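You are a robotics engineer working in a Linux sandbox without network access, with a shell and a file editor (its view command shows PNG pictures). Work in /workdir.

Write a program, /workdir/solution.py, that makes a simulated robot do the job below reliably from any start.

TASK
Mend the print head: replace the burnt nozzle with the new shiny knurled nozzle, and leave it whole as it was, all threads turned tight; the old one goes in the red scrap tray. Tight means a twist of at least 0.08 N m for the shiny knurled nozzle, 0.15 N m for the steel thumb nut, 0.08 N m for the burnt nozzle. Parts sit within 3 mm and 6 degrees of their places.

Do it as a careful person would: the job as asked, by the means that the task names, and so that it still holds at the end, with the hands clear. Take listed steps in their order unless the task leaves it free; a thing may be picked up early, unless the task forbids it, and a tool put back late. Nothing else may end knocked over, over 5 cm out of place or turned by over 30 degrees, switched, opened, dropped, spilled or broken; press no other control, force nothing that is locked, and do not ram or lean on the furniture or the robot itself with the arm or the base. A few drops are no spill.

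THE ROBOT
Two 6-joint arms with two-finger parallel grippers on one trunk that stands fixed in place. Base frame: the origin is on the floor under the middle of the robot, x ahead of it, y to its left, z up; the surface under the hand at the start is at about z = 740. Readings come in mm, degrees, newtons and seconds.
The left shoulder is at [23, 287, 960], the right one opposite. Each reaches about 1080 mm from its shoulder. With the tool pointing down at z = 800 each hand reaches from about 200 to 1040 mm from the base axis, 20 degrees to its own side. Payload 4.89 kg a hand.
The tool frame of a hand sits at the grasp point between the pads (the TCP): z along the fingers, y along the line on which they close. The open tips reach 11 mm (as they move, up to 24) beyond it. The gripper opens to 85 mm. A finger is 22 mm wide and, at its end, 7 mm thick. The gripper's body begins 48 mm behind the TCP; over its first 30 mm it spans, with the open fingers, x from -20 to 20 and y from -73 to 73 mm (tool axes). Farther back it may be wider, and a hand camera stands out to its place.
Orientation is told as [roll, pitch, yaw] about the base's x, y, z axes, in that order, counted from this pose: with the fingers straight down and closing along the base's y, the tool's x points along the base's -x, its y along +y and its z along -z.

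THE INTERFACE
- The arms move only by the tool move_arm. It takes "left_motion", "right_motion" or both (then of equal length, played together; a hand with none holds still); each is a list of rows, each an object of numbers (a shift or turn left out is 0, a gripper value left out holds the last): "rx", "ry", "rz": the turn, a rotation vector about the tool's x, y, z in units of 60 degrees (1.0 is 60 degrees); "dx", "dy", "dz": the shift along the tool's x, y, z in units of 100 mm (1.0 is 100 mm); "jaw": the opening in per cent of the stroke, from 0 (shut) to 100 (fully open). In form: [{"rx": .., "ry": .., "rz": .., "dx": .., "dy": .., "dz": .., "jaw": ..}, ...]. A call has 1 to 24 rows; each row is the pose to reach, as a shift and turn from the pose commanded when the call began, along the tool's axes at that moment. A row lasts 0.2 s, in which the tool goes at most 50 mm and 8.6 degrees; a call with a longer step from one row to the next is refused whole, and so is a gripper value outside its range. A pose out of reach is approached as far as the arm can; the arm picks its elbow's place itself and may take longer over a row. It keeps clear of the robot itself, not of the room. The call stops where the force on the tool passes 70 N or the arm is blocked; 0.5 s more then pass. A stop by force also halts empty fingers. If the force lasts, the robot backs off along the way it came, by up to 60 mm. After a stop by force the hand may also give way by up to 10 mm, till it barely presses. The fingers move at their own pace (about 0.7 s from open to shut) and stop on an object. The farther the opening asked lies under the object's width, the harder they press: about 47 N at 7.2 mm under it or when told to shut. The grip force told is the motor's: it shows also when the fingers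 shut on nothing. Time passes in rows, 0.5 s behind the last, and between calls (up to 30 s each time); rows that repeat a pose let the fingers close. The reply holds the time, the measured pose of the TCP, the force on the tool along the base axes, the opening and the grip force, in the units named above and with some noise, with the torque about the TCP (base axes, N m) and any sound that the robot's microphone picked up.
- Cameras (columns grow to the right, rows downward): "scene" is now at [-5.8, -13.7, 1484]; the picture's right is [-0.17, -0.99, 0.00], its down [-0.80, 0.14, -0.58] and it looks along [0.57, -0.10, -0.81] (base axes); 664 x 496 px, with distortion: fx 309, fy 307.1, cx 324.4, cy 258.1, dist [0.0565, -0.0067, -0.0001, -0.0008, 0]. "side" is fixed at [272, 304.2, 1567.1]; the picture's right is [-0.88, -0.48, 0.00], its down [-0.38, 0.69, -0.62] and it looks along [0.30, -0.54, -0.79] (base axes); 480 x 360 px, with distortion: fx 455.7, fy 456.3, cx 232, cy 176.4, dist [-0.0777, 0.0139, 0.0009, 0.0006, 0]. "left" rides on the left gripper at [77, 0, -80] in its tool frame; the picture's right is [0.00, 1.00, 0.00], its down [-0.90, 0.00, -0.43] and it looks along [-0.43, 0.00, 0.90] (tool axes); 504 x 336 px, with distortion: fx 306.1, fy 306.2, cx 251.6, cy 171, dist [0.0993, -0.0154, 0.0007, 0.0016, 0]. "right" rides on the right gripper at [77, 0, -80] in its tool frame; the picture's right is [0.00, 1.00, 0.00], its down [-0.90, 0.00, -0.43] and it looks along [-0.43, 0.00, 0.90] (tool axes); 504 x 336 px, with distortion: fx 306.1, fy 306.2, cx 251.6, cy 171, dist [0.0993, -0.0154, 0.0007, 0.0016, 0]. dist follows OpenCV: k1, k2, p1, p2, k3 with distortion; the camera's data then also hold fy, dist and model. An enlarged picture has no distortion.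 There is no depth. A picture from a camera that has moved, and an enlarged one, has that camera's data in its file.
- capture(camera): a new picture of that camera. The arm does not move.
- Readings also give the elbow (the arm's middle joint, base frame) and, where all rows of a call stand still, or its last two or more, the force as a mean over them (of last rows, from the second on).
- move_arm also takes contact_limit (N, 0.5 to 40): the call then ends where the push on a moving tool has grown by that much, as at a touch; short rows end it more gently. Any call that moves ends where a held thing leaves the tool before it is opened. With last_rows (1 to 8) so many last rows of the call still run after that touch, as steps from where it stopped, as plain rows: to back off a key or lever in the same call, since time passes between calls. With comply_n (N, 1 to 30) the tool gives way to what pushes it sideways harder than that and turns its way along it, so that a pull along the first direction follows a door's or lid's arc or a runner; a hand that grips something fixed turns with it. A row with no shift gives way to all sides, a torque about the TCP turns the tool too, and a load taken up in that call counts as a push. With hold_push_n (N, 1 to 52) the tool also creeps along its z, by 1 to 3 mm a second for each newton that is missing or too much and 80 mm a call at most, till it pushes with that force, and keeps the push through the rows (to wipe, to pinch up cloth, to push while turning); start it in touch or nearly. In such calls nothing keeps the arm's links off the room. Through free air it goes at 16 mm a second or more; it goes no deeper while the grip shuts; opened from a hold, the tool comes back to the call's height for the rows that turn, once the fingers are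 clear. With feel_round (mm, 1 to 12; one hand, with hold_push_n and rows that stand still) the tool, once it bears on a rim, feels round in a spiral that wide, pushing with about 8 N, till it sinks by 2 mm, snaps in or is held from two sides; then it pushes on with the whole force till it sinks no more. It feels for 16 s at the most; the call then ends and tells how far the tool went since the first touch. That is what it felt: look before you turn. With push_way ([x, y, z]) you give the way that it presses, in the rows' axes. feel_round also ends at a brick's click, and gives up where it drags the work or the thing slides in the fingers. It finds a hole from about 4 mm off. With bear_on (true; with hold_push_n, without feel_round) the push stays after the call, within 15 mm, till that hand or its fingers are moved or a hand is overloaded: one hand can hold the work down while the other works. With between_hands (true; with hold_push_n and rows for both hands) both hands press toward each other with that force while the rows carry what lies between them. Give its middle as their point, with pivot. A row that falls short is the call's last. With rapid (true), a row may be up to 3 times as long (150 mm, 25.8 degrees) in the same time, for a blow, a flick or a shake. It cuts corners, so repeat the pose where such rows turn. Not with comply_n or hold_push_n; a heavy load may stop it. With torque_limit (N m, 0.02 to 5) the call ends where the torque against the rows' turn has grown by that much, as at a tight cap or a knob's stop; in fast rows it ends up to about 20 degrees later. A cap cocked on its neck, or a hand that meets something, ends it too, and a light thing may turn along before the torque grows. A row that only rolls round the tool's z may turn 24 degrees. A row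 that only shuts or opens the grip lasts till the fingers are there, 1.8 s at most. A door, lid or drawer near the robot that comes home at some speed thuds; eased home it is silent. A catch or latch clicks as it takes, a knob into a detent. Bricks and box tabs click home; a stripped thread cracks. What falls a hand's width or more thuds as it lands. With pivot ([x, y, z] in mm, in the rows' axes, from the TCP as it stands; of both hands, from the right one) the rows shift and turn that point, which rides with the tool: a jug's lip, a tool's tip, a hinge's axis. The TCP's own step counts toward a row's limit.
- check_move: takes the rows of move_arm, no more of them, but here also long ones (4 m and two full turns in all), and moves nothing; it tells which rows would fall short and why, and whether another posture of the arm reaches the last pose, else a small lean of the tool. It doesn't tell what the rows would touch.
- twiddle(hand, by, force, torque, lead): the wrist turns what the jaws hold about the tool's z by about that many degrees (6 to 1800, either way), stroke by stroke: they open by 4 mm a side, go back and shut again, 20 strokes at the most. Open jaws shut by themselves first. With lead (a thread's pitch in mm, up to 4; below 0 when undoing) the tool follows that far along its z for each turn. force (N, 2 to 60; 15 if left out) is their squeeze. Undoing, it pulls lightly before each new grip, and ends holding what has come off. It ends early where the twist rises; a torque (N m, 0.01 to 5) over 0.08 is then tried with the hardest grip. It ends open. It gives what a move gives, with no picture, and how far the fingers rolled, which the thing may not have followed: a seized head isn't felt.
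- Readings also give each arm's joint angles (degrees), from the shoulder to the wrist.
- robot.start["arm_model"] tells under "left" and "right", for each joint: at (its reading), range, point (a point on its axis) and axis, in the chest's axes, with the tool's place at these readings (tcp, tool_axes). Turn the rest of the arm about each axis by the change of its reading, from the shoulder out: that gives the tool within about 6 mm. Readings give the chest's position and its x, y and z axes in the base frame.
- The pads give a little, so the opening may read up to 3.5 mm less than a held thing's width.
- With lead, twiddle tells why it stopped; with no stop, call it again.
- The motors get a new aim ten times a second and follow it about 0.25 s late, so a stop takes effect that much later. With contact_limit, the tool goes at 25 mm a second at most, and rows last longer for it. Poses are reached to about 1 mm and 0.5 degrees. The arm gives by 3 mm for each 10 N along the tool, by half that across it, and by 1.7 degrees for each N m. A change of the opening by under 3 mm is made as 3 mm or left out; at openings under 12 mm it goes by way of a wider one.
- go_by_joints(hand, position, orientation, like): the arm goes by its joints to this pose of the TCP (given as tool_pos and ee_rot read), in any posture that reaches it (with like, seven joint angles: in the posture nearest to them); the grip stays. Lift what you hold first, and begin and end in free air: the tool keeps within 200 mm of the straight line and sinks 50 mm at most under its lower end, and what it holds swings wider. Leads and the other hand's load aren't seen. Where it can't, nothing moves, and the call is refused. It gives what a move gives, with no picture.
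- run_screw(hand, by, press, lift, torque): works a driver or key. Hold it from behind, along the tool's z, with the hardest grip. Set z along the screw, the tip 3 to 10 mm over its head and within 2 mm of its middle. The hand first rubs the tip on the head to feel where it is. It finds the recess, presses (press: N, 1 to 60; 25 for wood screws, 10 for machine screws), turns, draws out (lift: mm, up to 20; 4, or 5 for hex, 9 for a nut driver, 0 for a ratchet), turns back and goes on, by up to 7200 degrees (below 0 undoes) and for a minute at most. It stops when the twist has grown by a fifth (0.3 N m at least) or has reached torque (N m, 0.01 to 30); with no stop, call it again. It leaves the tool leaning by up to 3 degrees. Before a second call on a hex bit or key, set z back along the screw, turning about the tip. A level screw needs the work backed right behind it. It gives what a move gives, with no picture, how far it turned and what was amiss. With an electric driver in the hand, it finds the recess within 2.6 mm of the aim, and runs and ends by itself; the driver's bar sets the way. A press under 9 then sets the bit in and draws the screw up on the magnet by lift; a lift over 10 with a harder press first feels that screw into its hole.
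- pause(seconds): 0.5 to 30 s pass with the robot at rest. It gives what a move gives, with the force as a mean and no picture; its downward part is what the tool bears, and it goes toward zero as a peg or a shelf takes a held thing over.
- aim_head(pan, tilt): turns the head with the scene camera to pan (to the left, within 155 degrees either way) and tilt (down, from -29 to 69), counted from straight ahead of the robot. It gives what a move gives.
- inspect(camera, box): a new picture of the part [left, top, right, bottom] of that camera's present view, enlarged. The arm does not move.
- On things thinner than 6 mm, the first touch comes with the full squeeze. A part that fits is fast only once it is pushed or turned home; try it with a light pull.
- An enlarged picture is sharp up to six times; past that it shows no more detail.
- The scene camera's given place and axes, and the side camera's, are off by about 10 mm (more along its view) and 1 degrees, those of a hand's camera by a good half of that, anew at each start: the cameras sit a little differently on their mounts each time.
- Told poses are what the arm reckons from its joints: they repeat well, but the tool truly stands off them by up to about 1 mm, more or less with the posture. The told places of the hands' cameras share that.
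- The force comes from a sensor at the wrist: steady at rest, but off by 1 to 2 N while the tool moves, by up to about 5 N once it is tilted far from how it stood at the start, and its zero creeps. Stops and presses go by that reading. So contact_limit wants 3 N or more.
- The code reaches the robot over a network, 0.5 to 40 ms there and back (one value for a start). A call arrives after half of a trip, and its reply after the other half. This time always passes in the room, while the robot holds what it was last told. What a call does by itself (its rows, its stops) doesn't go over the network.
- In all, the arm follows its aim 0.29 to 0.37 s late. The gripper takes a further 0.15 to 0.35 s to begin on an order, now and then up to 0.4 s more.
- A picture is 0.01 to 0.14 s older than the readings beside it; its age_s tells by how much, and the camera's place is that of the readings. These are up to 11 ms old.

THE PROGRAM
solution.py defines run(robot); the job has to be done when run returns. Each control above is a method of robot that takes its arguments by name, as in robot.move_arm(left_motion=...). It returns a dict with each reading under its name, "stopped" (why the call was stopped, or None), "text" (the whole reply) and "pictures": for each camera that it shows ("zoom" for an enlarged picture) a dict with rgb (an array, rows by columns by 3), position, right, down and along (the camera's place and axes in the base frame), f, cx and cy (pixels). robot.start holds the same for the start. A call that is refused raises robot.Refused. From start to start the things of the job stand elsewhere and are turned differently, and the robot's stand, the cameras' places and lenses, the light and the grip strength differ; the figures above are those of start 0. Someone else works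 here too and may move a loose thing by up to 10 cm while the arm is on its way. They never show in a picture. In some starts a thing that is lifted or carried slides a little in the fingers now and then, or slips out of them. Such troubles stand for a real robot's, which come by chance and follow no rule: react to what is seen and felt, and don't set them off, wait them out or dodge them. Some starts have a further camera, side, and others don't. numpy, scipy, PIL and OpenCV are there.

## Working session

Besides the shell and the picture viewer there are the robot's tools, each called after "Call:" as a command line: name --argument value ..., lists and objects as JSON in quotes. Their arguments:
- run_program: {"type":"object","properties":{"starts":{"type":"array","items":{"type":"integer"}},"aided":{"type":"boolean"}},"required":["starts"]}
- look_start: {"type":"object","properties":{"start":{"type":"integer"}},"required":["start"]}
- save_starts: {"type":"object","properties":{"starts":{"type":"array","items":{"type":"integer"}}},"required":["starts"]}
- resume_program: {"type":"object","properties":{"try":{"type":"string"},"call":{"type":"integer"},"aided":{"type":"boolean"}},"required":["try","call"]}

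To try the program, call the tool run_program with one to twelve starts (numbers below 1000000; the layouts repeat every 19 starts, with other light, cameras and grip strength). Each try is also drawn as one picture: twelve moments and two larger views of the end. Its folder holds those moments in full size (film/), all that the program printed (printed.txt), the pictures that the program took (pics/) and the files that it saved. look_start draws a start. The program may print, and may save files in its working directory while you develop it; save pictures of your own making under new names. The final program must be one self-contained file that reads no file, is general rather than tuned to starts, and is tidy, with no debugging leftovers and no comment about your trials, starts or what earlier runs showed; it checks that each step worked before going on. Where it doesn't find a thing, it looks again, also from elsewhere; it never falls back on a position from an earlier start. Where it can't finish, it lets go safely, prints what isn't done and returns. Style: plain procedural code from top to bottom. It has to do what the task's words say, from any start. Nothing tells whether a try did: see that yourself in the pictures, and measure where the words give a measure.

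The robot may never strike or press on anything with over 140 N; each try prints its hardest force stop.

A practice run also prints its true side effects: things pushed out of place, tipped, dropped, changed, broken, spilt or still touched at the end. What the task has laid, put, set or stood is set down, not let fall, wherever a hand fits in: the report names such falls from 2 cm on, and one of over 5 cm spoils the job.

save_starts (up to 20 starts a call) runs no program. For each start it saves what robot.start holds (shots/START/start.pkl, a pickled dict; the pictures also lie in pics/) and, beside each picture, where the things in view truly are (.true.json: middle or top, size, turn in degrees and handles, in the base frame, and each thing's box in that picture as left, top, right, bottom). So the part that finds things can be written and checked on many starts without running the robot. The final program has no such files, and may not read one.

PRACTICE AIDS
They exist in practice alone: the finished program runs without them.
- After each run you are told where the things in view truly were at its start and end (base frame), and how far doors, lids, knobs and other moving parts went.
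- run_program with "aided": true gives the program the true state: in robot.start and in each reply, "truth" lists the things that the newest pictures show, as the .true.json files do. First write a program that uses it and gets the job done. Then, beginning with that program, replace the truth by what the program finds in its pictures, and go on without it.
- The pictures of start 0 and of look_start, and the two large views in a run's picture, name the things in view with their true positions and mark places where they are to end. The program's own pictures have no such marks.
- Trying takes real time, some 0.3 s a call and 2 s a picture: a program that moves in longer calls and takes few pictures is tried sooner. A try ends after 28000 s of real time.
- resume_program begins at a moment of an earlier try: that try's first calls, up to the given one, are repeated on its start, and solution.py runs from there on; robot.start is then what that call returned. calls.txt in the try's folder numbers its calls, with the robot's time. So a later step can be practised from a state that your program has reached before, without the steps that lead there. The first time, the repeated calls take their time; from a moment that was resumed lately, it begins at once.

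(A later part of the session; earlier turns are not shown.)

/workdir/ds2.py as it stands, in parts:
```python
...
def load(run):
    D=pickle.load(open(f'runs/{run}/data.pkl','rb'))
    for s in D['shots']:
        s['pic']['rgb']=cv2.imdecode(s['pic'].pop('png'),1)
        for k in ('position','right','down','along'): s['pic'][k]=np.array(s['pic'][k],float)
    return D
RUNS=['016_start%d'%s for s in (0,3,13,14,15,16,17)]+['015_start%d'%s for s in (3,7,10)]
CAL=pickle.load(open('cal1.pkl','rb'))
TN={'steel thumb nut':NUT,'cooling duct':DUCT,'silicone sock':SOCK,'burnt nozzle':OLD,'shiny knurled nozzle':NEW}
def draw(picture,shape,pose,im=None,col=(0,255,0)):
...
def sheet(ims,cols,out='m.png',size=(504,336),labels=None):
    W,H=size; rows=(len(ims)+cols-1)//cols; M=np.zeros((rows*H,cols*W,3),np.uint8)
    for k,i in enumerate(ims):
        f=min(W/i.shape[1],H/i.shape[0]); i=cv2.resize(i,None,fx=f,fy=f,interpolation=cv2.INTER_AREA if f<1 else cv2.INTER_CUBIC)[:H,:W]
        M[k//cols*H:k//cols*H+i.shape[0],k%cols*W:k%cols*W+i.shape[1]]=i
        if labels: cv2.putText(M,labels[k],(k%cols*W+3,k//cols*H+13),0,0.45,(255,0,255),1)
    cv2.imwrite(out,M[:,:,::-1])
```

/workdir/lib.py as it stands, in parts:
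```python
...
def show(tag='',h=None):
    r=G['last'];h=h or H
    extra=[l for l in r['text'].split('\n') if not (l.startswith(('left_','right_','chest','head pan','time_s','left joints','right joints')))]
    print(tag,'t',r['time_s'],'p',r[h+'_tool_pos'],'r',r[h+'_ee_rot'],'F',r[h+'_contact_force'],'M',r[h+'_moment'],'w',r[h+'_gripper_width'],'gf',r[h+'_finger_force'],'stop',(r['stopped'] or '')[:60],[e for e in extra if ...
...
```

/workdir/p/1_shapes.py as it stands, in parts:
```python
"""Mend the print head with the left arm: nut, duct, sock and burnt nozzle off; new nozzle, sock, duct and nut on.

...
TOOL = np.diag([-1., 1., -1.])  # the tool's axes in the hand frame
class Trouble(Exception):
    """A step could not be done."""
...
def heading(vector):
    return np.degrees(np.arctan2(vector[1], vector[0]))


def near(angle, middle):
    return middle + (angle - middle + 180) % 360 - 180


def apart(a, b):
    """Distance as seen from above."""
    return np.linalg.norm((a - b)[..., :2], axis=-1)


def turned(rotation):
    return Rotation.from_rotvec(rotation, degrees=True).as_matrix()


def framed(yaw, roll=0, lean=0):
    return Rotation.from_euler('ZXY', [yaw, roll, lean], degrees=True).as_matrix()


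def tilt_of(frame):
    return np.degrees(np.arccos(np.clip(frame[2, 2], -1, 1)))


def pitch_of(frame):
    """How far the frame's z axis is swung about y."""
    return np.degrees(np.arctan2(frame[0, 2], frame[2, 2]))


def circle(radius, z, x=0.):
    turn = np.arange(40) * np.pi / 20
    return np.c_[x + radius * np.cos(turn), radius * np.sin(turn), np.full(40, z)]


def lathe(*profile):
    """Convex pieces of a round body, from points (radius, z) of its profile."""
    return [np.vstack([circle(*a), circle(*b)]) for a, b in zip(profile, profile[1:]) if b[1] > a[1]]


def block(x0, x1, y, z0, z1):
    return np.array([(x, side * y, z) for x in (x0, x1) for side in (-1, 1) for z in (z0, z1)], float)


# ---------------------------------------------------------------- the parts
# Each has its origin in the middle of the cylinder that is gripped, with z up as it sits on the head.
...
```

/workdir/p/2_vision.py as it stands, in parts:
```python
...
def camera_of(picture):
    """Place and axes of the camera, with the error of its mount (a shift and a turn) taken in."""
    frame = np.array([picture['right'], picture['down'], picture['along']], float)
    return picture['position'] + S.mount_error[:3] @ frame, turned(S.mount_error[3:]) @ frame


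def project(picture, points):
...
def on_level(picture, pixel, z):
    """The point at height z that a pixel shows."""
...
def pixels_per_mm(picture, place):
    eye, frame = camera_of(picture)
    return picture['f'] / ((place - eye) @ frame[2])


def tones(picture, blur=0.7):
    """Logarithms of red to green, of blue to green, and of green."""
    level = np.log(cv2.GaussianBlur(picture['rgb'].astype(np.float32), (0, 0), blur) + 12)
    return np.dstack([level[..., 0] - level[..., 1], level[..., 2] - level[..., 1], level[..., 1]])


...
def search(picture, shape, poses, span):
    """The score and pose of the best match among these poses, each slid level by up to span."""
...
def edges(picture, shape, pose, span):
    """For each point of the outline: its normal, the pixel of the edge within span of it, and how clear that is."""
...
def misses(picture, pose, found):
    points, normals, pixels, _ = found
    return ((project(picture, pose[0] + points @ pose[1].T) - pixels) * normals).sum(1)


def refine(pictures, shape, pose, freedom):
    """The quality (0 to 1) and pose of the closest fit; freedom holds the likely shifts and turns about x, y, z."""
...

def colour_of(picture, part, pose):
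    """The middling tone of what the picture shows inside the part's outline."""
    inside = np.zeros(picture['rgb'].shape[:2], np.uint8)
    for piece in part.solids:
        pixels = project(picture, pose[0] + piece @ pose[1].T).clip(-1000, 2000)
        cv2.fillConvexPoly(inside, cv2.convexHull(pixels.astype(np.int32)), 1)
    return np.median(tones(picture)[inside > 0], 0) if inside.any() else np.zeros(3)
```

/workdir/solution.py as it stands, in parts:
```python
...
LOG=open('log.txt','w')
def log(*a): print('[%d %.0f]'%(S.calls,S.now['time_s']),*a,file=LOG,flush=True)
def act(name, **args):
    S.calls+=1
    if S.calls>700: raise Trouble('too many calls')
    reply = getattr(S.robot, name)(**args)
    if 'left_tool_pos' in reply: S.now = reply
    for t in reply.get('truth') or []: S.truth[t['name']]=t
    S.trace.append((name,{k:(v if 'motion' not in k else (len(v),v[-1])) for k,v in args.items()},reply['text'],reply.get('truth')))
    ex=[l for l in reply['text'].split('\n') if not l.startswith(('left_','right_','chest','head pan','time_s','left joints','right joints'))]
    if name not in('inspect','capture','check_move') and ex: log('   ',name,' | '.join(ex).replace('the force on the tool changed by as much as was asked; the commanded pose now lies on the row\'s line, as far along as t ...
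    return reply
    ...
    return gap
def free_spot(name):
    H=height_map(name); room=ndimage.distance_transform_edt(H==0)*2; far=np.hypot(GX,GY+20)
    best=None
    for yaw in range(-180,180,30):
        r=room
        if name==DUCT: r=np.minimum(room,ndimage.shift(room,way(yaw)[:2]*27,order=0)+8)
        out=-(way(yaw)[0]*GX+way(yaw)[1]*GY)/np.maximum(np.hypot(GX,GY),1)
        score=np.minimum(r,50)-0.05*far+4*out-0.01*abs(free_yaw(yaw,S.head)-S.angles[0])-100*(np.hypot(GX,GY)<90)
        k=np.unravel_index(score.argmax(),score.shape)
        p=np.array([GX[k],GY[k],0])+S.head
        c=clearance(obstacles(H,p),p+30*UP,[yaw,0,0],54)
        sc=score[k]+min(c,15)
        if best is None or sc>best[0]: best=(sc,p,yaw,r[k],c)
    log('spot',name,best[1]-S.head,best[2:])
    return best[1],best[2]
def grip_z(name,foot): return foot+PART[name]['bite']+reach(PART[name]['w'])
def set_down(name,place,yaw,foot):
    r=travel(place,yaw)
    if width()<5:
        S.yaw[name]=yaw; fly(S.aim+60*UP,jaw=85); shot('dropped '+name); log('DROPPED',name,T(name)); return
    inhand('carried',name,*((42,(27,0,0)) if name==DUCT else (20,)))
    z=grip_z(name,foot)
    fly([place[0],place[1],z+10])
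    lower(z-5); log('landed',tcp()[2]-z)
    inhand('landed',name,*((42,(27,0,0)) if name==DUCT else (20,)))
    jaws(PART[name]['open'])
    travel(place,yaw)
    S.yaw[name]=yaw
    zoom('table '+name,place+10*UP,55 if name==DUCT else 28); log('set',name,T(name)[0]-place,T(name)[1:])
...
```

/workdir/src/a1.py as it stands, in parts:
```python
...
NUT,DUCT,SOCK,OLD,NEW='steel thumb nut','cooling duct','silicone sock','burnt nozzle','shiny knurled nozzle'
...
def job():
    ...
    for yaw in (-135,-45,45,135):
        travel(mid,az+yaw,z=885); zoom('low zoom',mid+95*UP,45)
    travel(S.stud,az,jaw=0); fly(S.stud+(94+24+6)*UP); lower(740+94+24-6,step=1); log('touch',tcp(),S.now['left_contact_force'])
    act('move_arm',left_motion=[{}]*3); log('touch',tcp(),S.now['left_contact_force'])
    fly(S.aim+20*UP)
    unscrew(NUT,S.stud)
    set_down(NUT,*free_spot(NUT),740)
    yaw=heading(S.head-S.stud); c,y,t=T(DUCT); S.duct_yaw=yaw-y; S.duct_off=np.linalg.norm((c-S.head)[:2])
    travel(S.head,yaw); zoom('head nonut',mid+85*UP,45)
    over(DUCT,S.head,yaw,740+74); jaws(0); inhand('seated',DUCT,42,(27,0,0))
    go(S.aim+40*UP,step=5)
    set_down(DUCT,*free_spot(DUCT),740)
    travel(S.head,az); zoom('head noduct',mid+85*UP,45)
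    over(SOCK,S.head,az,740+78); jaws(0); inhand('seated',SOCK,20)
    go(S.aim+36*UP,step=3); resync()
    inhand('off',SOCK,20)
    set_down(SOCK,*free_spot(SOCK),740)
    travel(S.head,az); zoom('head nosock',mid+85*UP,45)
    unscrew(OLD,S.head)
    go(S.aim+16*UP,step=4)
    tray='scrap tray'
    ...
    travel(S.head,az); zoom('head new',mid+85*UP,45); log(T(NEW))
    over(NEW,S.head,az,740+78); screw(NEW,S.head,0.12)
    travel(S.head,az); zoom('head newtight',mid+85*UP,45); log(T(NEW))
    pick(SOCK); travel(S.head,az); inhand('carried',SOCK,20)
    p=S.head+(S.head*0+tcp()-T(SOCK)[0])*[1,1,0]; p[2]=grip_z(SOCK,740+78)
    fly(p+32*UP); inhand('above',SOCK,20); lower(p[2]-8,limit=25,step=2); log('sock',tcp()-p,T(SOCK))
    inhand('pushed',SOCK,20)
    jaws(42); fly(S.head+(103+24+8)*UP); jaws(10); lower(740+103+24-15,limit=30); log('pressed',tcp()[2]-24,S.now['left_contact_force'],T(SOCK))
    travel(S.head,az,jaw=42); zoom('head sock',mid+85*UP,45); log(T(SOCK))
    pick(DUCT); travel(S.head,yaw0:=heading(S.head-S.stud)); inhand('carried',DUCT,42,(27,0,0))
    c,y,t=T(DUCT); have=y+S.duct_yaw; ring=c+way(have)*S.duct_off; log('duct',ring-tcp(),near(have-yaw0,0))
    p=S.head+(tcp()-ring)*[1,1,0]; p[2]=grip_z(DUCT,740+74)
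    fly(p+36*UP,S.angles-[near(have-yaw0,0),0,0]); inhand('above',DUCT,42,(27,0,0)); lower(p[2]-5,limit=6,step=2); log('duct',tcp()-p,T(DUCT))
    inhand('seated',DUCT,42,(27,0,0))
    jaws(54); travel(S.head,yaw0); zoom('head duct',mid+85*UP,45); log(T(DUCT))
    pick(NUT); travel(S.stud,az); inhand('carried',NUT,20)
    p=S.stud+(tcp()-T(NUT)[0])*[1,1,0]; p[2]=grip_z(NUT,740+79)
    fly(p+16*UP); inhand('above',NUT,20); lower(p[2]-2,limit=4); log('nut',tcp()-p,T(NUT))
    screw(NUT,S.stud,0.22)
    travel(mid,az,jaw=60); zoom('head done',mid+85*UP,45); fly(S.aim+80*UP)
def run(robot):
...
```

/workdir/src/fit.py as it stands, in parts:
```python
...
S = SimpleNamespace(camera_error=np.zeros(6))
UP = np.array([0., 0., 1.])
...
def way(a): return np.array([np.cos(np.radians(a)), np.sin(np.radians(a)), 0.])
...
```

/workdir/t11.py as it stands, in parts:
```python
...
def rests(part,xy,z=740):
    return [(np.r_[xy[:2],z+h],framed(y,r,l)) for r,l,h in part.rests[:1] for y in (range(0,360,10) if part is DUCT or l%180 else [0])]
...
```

View /workdir/m.png

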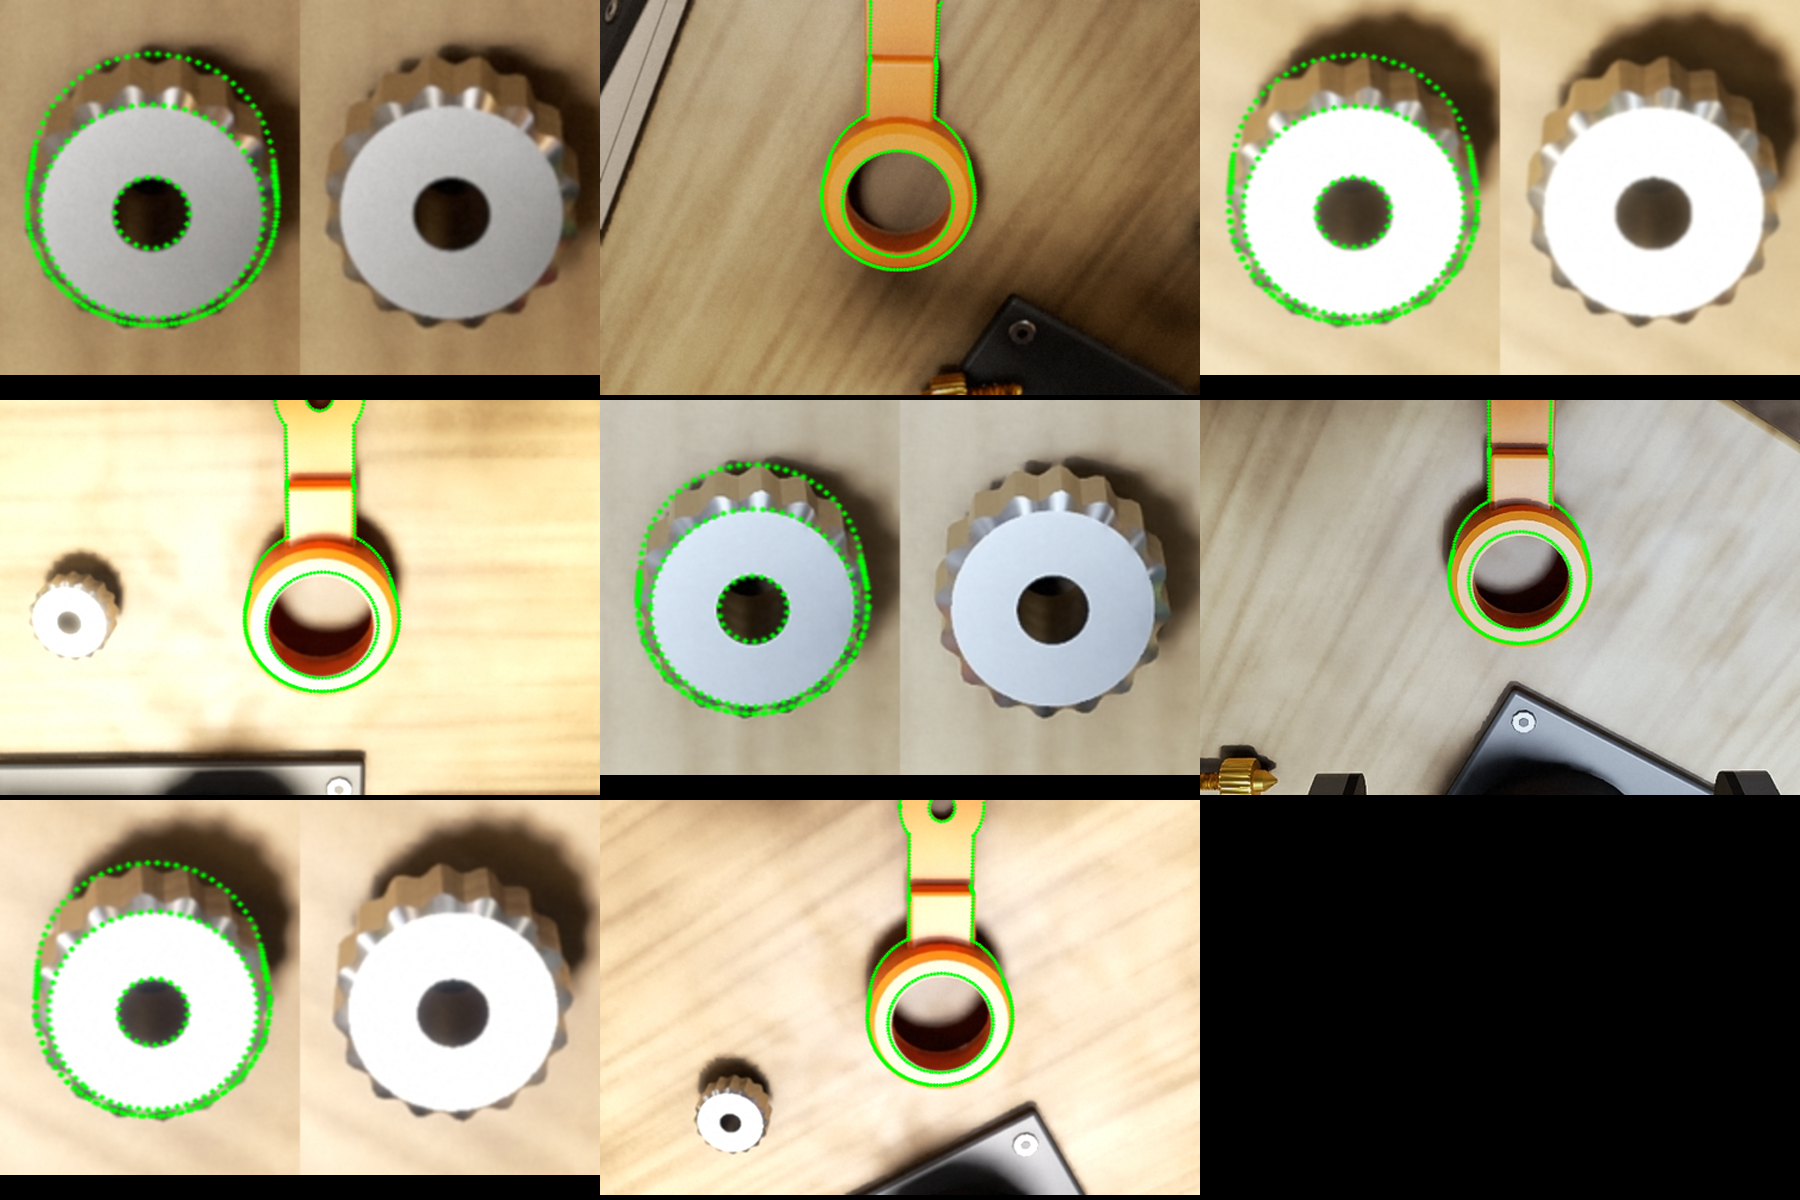

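```bash
cd /workdir; cat > t12.py <<'E'
from ds2 import *
import copy
_sl=slopes; _cache={}
def slopes_c(picture, shape, scale, blur):
    k=(id(picture),blur)
    if k not in _cache: _cache[k]=_sl(picture,shape,scale,blur).astype(np.float32)
    return _cache[k]
import ds2; ds2.slopes=slopes_c
def mk(name,v):
    if name=='nut': return dict(solids=lathe((7,-9),(7,v[0]),(v[1],v[0]),(v[1],v[2]),(9.5,6)),rims=[circle(v[3],6.1),circle(v[4],6)])
    if name=='sock': return dict(solids=lathe((v[0],-12),(v[0],v[1]),(v[2],v[1]),(v[2],v[3]),(v[4],v[5]),(4.25,13.3)),rims=[circle(v[6],v[7])])
    if name=='duct': return dict(solids=lathe((v[0],-11),(v[0],v[1]),(v[2],10))+[block(-33,-15,v[3],-11,0),block(-50,-30,v[4],-11,-6),np.vstack([circle(v[5],-11,-STUD),circle(v[5],v[9],-STUD)])],rims=[circle(v[6],v[7]),circle(v[8],v[9],-STUD)])
    if name=='new': return dict(solids=lathe((2.1,v[0]),(v[1],v[0]+1),(v[1],v[2]),(v[3],v[2]),(v[3],v[4]),(v[5],v[4]),(v[5],v[6]),(0.6,v[7])))
V=dict(nut=[-5,10.7,4.8,9.53,3.17],sock=[15,-9,13.5,8,12.8,10.6,4.25,13.3],duct=[20,6,17,8.5,8.5,11,14.3,10,3.4,-6],new=[-20.5,2.9,-5,7.2,5,3.4,7.5,12.5])
P=dict(nut=(NUT,'steel thumb nut',['head done']),sock=(SOCK,'silicone sock',['head noduct','head sock']),duct=(DUCT,'cooling duct',['head nonut','head duct','seated','landed']),new=(NEW,'shiny knurled nozzle',['near shiny knurled nozzle']))
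name=sys.argv[1]; part,tn,tags=P[name]; items=[]
for run in RUNS[:7]:
    D=load(run); S.mount_error=CAL[run][:6]; seen=set()
    for s in D['shots']:
        if (s['tag']=='table '+tn or s['tag'] in tags) and s['tag'] not in seen:
            t=s['truth'][tn]; c=np.array(t['centre']); p=s['pic']
            if s['tag'] in('seated','landed') and abs(s['w']-40)>1: continue
            seen.add(s['tag'])
            z=740+(part.seat if c[2]>800 else part.rests[0][2]); 
            if part is DUCT: f=[framed(t['yaw']+180)]; c=c-22.5*way(t['yaw'])
            elif part is NEW: f=[framed(y,0,90) for y in range(0,360,10)]
            else: f=[np.eye(3)]
            sc,pose=search(p,part,[(np.r_[c[:2],z],x) for x in f],8); q,pose=refine([p],part,pose,[3,3,0,0,0,10])
            if q>0.3: items.append([p,pose,S.mount_error])
print(len(items))
def shape(v):
    s=copy.copy(part); vars(s).update(mk(name,v)); return s
def obj(v):
    s=shape(v); t=0
    for p,pose,e in items:
        S.mount_error=e; f=edges(p,s,pose,0.9); t+=np.mean(f[3]*np.exp(-0.5*(misses(p,pose,f)/0.22)**2))
    return t/len(items)
v=np.array(V[name],float)
for st in (0.5,0.3,0.2,0.1,0.1):
    best=obj(v)
    for k in range(len(v)):
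        for sg in (1,-1):
            for _ in range(4):
                w=v.copy(); w[k]+=sg*st; o=obj(w)
                if o>best+3e-4: best=o; v=w
                else: break
    s=shape(v); Q=[]
    for it in items:
        S.mount_error=it[2]; q,it[1]=refine([it[0]],s,it[1],[3,3,0,0,0,10]); Q.append(q)
    print(name,v,round(best,3),np.round(np.percentile(Q,[0,50,100]),2),flush=True)
F=[]
for p,pose,e in items:
    S.mount_error=e; q,ps=refine([p],s,pose,[3,3,3,5,5,5]); 
    toward=(pose[0]-camera_of(p)[0])*[1,1,0]; toward/=np.linalg.norm(toward); side=np.cross(UP,toward)
    r=Rotation.from_matrix(ps[1]@pose[1].T).as_rotvec(degrees=True); d=ps[0]-pose[0]
    F.append([d@toward,d@side,d[2],r@toward,r@side,r[2]])
print('free fit mean',np.mean(F,0),'sd',np.std(F,0))
E
(python3 t12.py nut; python3 t12.py sock) > o1.txt 2>&1 & (python3 t12.py duct;  python3 t12.py new) > o2.txt 2>&1; wait; cat o1.txt o2.txt
```

```text
13
nut [-4.5   8.7   5.3   9.53  3.17] 0.509 [0.46 0.62 0.68]
nut [-4.2   8.7   5.    9.53  3.17] 0.538 [0.46 0.61 0.67]
nut [-4.2   8.7   5.    9.53  3.17] 0.537 [0.46 0.6  0.68]
nut [-4.3   8.6   5.1   9.53  3.17] 0.538 [0.46 0.6  0.68]
nut [-4.2   8.6   5.1   9.53  3.17] 0.537 [0.47 0.6  0.69]
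free fit mean [-0.24  0.05  0.13  0.53  0.01  0.25] sd [0.81 0.06 1.39 0.57 1.46 1.24]
21
sock [15.   -9.   12.    8.   12.8  10.6   4.25 13.3 ] 0.68 [0.72 0.76 0.84]
sock [15.   -9.   11.7   8.   12.8  10.6   4.25 13.  ] 0.687 [0.73 0.76 0.84]
sock [15.   -9.   11.7   8.   12.8  10.6   4.25 13.  ] 0.686 [0.72 0.77 0.84]
sock [15.   -8.9  11.7   8.   12.8  10.6   4.25 13.1 ] 0.688 [0.72 0.77 0.84]
sock [15.   -8.9  11.7   8.   12.8  10.6   4.25 13.1 ] 0.686 [0.72 0.77 0.84]
free fit mean [ 0.    0.    0.09 -0.   -0.03  0.04] sd [0.32 0.01 0.69 0.16 0.46 0.95]
33
duct [20.   6.  17.5  9.   9.  11.5 13.8  9.5  3.4 -8. ] 0.348 [0.39 0.53 0.65]
duct [20.   6.3 17.5  9.   9.3 11.5 13.5  9.2  3.4 -8. ] 0.389 [0.39 0.55 0.66]
duct [20.   6.5 17.5  9.   9.3 11.5 13.5  9.4  3.2 -8. ] 0.401 [0.38 0.55 0.66]
duct [20.   6.7 17.5  9.   9.3 11.5 13.5  9.4  3.2 -8. ] 0.403 [0.38 0.55 0.65]
duct [20.   6.7 17.5  9.   9.3 11.5 13.5  9.4  3.2 -8. ] 0.404 [0.39 0.55 0.65]
free fit mean [-0.02  0.   -0.15  0.34  0.46  0.07] sd [0.81 0.12 1.47 0.68 1.48 0.16]
14
new [-20.5   2.9  -4.5   7.2   5.    3.4   7.5  12. ] 0.448 [0.44 0.62 0.77]
new [-20.5   2.9  -4.5   7.5   4.7   3.4   7.8  12. ] 0.462 [0.45 0.61 0.77]
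new [-20.5   2.9  -4.5   7.5   4.9   3.4   7.8  12. ] 0.476 [0.43 0.61 0.74]
new [-20.5   2.8  -4.5   7.5   4.9   3.4   7.9  12. ] 0.485 [0.45 0.61 0.74]
new [-20.5   2.8  -4.4   7.5   4.9   3.4   7.9  12. ] 0.486 [0.45 0.61 0.74]
free fit mean [-0.69 -0.06  0.89  1.04  0.05 -0.15] sd [2.34 0.23 2.51 3.86 5.8  0.64]
```

```bash
cd /workdir; cat > t13.py <<'E'
from ds2 import *
ims=[]
for run in RUNS[:4]:
    D=load(run); S.mount_error=CAL[run][:6]
    s=[s for s in D['shots'] if s['tag']=='tray'][1]; p=s['pic']; c=np.array(s['truth']['scrap tray']['centre']); print(s['truth']['scrap tray'])
    a=np.arange(-60,60,.25); X,Y=np.meshgrid(a,a)
    for z in (764,):
        uv=project(p,np.stack([c[0]+X,c[1]+Y,0*X+z],-1)).astype(np.float32); im=cv2.remap(p['rgb'],uv,None,cv2.INTER_CUBIC)
        for k in range(0,480,40): im[k,::4]=(0,255,255); im[::4,k]=(0,255,255)
        ims.append(im)
sheet(ims,4,size=(480,480))
E
python3 t13.py
```

```text
{'name': 'scrap tray', 'centre': [463.0, -44.0, 752.0], 'size': [85.0, 75.0, 24.0], 'yaw': 38.0, 'tilt': 0, 'foot_top_z': [740.0, 764.0]}
{'name': 'scrap tray', 'centre': [632.0, 106.0, 752.0], 'size': [85.0, 75.0, 24.0], 'yaw': -90.0, 'tilt': 0, 'foot_top_z': [740.0, 764.0]}
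{'name': 'scrap tray', 'centre': [417.0, 147.0, 752.0], 'size': [85.0, 75.0, 24.0], 'yaw': -152.0, 'tilt': 0, 'foot_top_z': [740.0, 764.0]}
{'name': 'scrap tray', 'centre': [445.0, 80.0, 752.0], 'size': [85.0, 75.0, 24.0], 'yaw': -90.0, 'tilt': 0, 'foot_top_z': [740.0, 764.0]}
```

View /workdir/m.png

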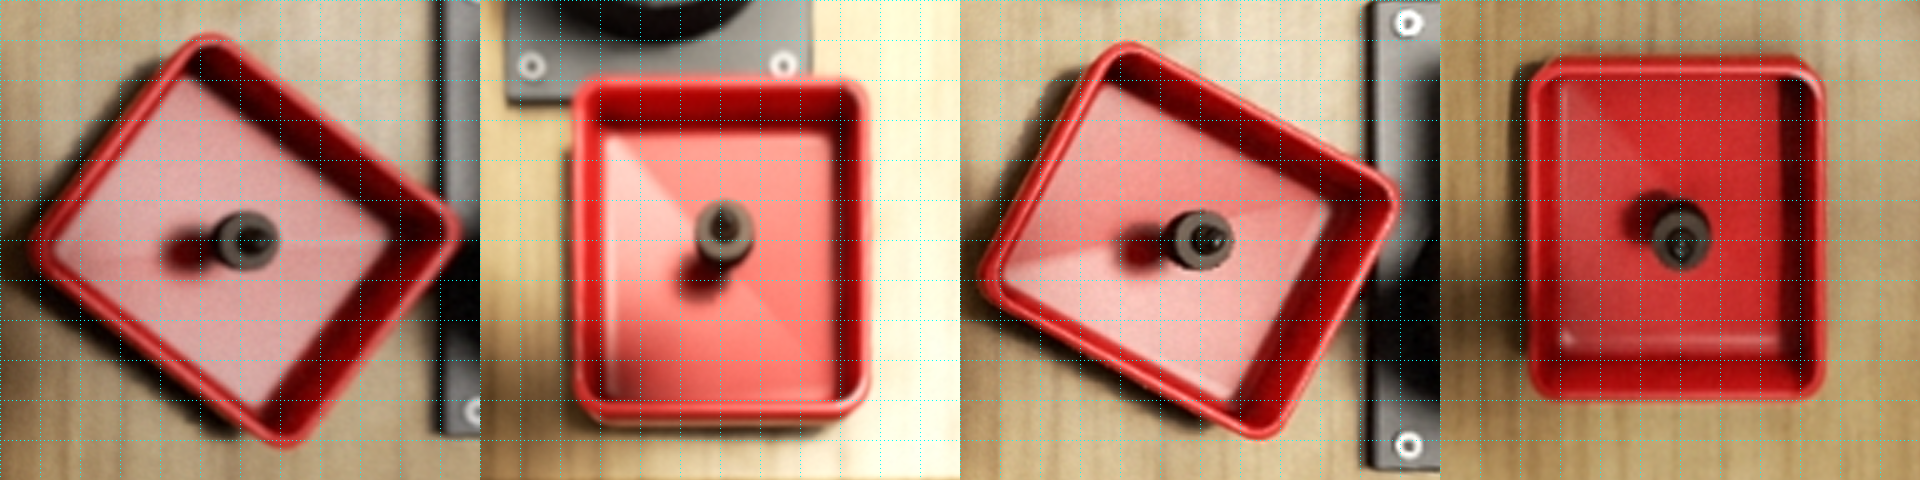

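```bash
cd /workdir; python3 - <<'E'
s=open('p/1_shapes.py').read()
i=s.index("# ---------------------------------------------------------------- the parts")
s=s[:i].rstrip('\n')+'''


def rounded(x, y, radius, z):
    """A rectangle of half-sizes x and y with round corners."""
    points = circle(radius, z)
    return points + np.sign(points + 1e-6) * [x - radius, y - radius, 0]


# ---------------------------------------------------------------- the things
# A part has its origin in the middle of the cylinder that is gripped, with z up as it sits on the head.
#   solids, rims, under: its convex pieces, and the edges that show on its top and on its underside
#   weights: how much the three tones count for its edges;  colour: bounds of its tones against the table's
#   rests: roll, lean and height of its origin for each way it can lie;  seat: that height when it is in place
#   width, opening, squeeze: the jaws on it, clear of it, and as asked to lift it;  depth: the tips past its origin
#   rise: how high it is lifted to clear its seat;  loose: how high it may stand when put on, before it is made fast
#   tight: the twist in N m that makes its thread tight;  pose: where it was last known to be

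STUD = 54.  # from the head's axis to the stud, which lies along the head's -x
NUT = SimpleNamespace(
    name='thumb nut', solids=lathe((7, -9), (7, -4.3), (10.5, -4.3), (10.5, 4.8), (9.5, 6)),
    rims=[circle(9.53, 6.1), circle(3.17, 6)], under=[circle(7, -9), circle(3.17, -9)],
    weights=(1, 1, 1), colour=[(-0.35, 0.15), (-0.3, 0.55), (-3, 3)],
    rests=[(0, 0, 9), (0, 180, 6), (0, 90, 11)], seat=88.,
    width=22.1, opening=32, squeeze=0, depth=1.5, rise=11, loose=8, tight=0.15, pose=None)
DUCT = SimpleNamespace(
    name='cooling duct',
    solids=lathe((20, -11), (20, 6.7), (17.5, 10)) + [block(-33, -15, 9, -11, 0), block(-50, -30, 9.2, -11, -6),
                                                      np.vstack([circle(11.4, z, -STUD) for z in (-11, -6)])],
    rims=[circle(13.6, 9.6), circle(3.2, -6, -STUD)], under=[circle(3.2, -11, -STUD)],
    weights=(1, 1, 0.3), colour=[(0, 0.9), (-1.5, 0.05), (-3, 3)],
    rests=[(0, 0, 11), (0, 180, 10), (90, 0, 20), (-90, 0, 20)], seat=85.,
    width=40., opening=54, squeeze=0, depth=5., rise=33, loose=3, tight=None, pose=None)
SOCK = SimpleNamespace(
    name='silicone sock', solids=lathe((15, -12), (15, -9), (13.15, -9), (13.15, 10.5), (4.25, 13.3)),
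    rims=[circle(4.25, 13.3)], under=[circle(15, -12)],
    weights=(1, 1, 0.4), colour=[(-3, -0.25), (0.25, 3), (-3, 3)],
    rests=[(0, 0, 12), (0, 180, 13.3), (0, 94, 14)], seat=90.,
    width=25.9, opening=42, squeeze=21, depth=4., rise=29, loose=8, tight=None, pose=None)
NEW = SimpleNamespace(
    name='new nozzle',
    solids=lathe((2.1, -20.5), (2.85, -19.5), (2.85, -4.5), (7.4, -4.5), (7.4, 5), (3.4, 5), (3.4, 7.9), (0.6, 12)),
    rims=[], under=[], weights=(1, 1, 0.25), colour=[(0, 0.9), (-3, -0.3), (-3, 3)],
    rests=[(0, 90, 7.3), (0, 0, 20.5)], seat=94.5,
    width=14.7, opening=26, squeeze=0, depth=3.5, rise=16, loose=8, tight=0.08, pose=None)
OLD = SimpleNamespace(**dict(vars(NEW), name='burnt nozzle', weights=(1, 1, 1),
                             colour=[(-0.3, 0.6), (-0.3, 0.5), (-4, -0.4)]))
TRAY = SimpleNamespace(
    name='scrap tray', solids=[np.vstack([rounded(36, 31, 5, -12), rounded(42.5, 37.5, 9, 11)])],
    rims=[rounded(39, 34, 6, 11)], under=[], weights=(1, 1, 0.3), colour=[(0.1, 3), (-0.15, 1), (-3, 3)],
    rests=[(0, 0, 12)], pose=None)
PARTS = [NUT, DUCT, SOCK, OLD, NEW]

# The fixed head, with its origin on the table: plate, body, fan box, heater boss and stud.
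HEAD = SimpleNamespace(solids=[block(-83, 37, 40, 0, 5), block(-66, -20, 13, 0, 74), *lathe((29, 0), (29, 74)),
                               *lathe((9.5, 74), (9.5, 90)), block(-STUD - 3, -STUD + 3, 3, 74, 90)], pose=None)
# The circles on top of the whole head, on its axis and on the stud, and all that shows of it from above.
MARKS = [SimpleNamespace(solids=[], rims=[circle(4.25, 103.4), circle(13.15, 100.5)], weights=(1, 1, 0.7)),
         SimpleNamespace(solids=[], rims=[circle(3.17, 94), circle(9.53, 94.2)], weights=(1, 1, 1))]
WHOLE = SimpleNamespace(solids=[piece + DUCT.seat * UP for piece in DUCT.solids], weights=(1, 1, 0.5),
                        rims=MARKS[0].rims + [rim - [STUD, 0, 0] for rim in MARKS[1].rims])


'''
open('p/1_shapes.py','w').write(s)
s=open('p/2_vision.py').read()
i=s.index("def colour_of")
s=s[:i]+'''def painted(size, corners):
    """A mask of the convex hull of these pixels."""
    mask = np.zeros(size[:2], np.uint8)
    return cv2.fillConvexPoly(mask, cv2.convexHull(np.rint(corners.clip(-2000, 2000)).astype(np.int32)), 1) > 0


def silhouette(picture, thing, pose):
    return np.any([painted(picture['rgb'].shape, project(picture, pose[0] + piece @ pose[1].T))
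                   for piece in thing.solids], 0)


def coloured_like(thing, tone):
    low, high = np.array(thing.colour).T + S.table_tone
    return ((low <= tone) & (tone <= high)).all(-1)


'''
open('p/2_vision.py','w').write(s)
E
cat > p/3_arm.py <<'E'
# ---------------------------------------------------------------- moving the hand

def act(control, **arguments):
    reply = getattr(S.robot, control)(**arguments)
    if 'left_tool_pos' in reply:
        S.now = reply
    return reply


def tcp():
    return np.array(S.now['left_tool_pos'], float)


def hand_frame():
    return Rotation.from_euler('xyz', S.now['left_ee_rot'], degrees=True).as_matrix()


def jaw_width():
    return S.now['left_gripper_width']


def tip_reach(width):
    """How far the finger tips lie beyond the TCP at this opening."""
    return np.interp(width, [22, 28, 35, 45, 60, 85], [23.9, 23.4, 22.8, 21.4, 18.6, 10.5])


def middle_yaw(place):
    """The yaw at which the last joint is in the middle of its range, with the hand over this place."""
    arm = place[:2] - [60, 420]
    return heading(arm) + np.degrees(np.arcsin(min(1, 134 / np.linalg.norm(arm))))


def wrist_yaw(yaw, place):
    """This yaw as the last joint can take it."""
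    return near(yaw, middle_yaw(place))


def take_bearings(share=1.):
    """Bring the pose that the next rows count from toward the measured one."""
    angles = Rotation.from_matrix(hand_frame()).as_euler('ZXY', degrees=True)
    S.aim = S.aim + share * (tcp() - S.aim)
    S.angles = S.angles + share * near(angles - S.angles, 0)


def move(place, angles=None, jaw=None, step=40, **options):
    """Go straight to a pose, by at most step mm a row. Tells whether a touch stopped it."""
    start = np.r_[S.aim, S.angles]
    change = np.r_[place, S.angles if angles is None else angles] - start
    count = int(max(np.linalg.norm(change[:3]) / step, np.linalg.norm(change[3:]) / 8)) + 1
    path = [start + change * min(1, (i + 1) / count) for i in range(count + 1)]
    grip = {} if jaw is None else {'jaw': jaw / 0.85}
    for first in range(0, len(path), 21):
        rows, base = [], framed(*S.angles) @ TOOL
        for pose in path[first:first + 21]:
            turn = Rotation.from_matrix(base.T @ framed(*pose[3:]) @ TOOL).as_rotvec(degrees=True)
            numbers = np.r_[(pose[:3] - S.aim) @ base / 100, turn / 60].tolist()
            rows.append(dict(zip(('dx', 'dy', 'dz', 'rx', 'ry', 'rz'), numbers), **grip))
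        reply = act('move_arm', left_motion=rows, **options)
        S.aim, S.angles = pose[:3], pose[3:]
        if reply['stopped'] or 'out of reach' in reply['text']:
            take_bearings()
            if 'as much as was asked' in reply['text']:
                return True
            raise Trouble(reply['stopped'] or 'a pose was out of reach')
    take_bearings(0.4)
    return False


def jaws(opening):
    act('move_arm', left_motion=[{'jaw': opening / 0.85}])


def travel(place, yaw, height=160, lean=0, jaw=None):
    """Go over a place at a safe height above the table, rising first."""
    level = S.table + max(height, 160 + abs(lean) / 2, 160 + abs(S.angles[2]) / 2)
    if S.aim[2] < level - 3:
        move(np.r_[S.aim[:2], level])
    goal = np.r_[place[:2], max(level, S.aim[2])]
    move(goal, [wrist_yaw(yaw, place), 0, lean], jaw)
    if goal[2] > level + 3:
        move(np.r_[place[:2], level])


def twist(**arguments):
    """Turn what is between the jaws, stroke by stroke. Tells why it stopped, if it did."""
    reply = act('twiddle', hand='left', **arguments)
    joints = S.now['left_joint angles']
    S.angles[0] = joints[6] - joints[0]
    take_bearings()
    return reply['stopped'] or ''


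def wide_picture(camera='left'):
    return act('capture', camera=camera)['pictures'][camera]


def camera_now():
    """The hand camera's data at the present pose."""
    frame = hand_frame()
    turned_along = {key: frame @ S.camera[key] for key in ('right', 'down', 'along')}
    return dict(S.camera, position=tcp() + frame @ S.camera['position'], **turned_along)


def in_hand_frame(picture):
    """The picture just taken, with its camera's place and axes in the hand frame."""
    frame = hand_frame()
    turned_back = {key: np.array(picture[key]) @ frame for key in ('right', 'down', 'along')}
    return dict(picture, position=(picture['position'] - tcp()) @ frame, **turned_back)


def close_up(place, half):
    """An enlarged picture that reaches half mm each way from this place."""
    camera = camera_now()
    size = np.array(camera['rgb'].shape[1::-1])
    reach = np.minimum(max(28, half * pixels_per_mm(camera, place)) * np.array([1.5, 1]), size / 2)
    middle = np.clip(project(camera, place), reach, size - reach)
    box = np.r_[middle - reach, middle + reach].astype(int).tolist()
    return act('inspect', camera='left', box=box)['pictures']['zoom']


E
cat > p/4_map.py <<'E'
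# ---------------------------------------------------------------- the map of the table

CELL = 2.
SPAN = np.arange(-340, 341, CELL)
GRID = np.stack(np.meshgrid(SPAN, SPAN, [0.]), -1)[:, :, 0]  # the map's cells, from the foot of the head's axis


def cells():
    return HEAD.pose[0] + GRID


def footprint(points):
    return painted(GRID.shape, ((points - HEAD.pose[0])[:, :2] - SPAN[0]) / CELL)


def laid_on_table(picture, lowest_row, height):
    """The picture's tones on the map's cells; not a number where the head or the fingers hide them."""
    tone = tones(picture, 1.)
    hidden = np.any([silhouette(picture, thing, thing.pose) for thing in [HEAD] + PARTS
                     if thing is HEAD or thing.pose and on_seat(thing, thing.pose)], 0)
    hidden[int(lowest_row):] = True
    tone[ndimage.binary_dilation(hidden, iterations=3, border_value=1)] = np.nan
    pixels = project(picture, cells() + height * UP).astype(np.float32)
    return cv2.remap(tone, pixels, None, cv2.INTER_LINEAR, borderValue=(np.nan,) * 3)


def median_of(layers):
    return np.ma.median(np.ma.masked_invalid(layers), 0).filled(np.nan)


def survey(centre):
    """Map the bare table and its colours from four pictures taken high over a place."""
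    rough, colours = [], []
    for yaw in sorted((-135, -45, 45, 135), reverse=S.angles[0] > middle_yaw(centre)):
        yaw += middle_yaw(centre)
        travel(centre + 30 * way(yaw), yaw, 300, jaw=None if S.held else 85)
        picture = wide_picture()
        tips = tcp() + hand_frame() @ [-13, 0, -tip_reach(jaw_width()) - (15 if S.held else 0)]
        lowest_row = project(picture, tips)[1]
        red, blue, level = np.moveaxis(laid_on_table(picture, lowest_row, 0), 2, 0)
        even = ndimage.gaussian_filter([4 * red + 2.2 * blue, 1.2 * blue, 0.8 * level], (0, 0.8, 0.8), truncate=2)
        rough.append(3 * np.linalg.norm(np.gradient(even, axis=(1, 2)), axis=(0, 1)))
        colours.append(laid_on_table(picture, lowest_row, 8))
    labels = ndimage.label(ndimage.binary_opening(median_of(rough) < 0.22, iterations=2))[0]
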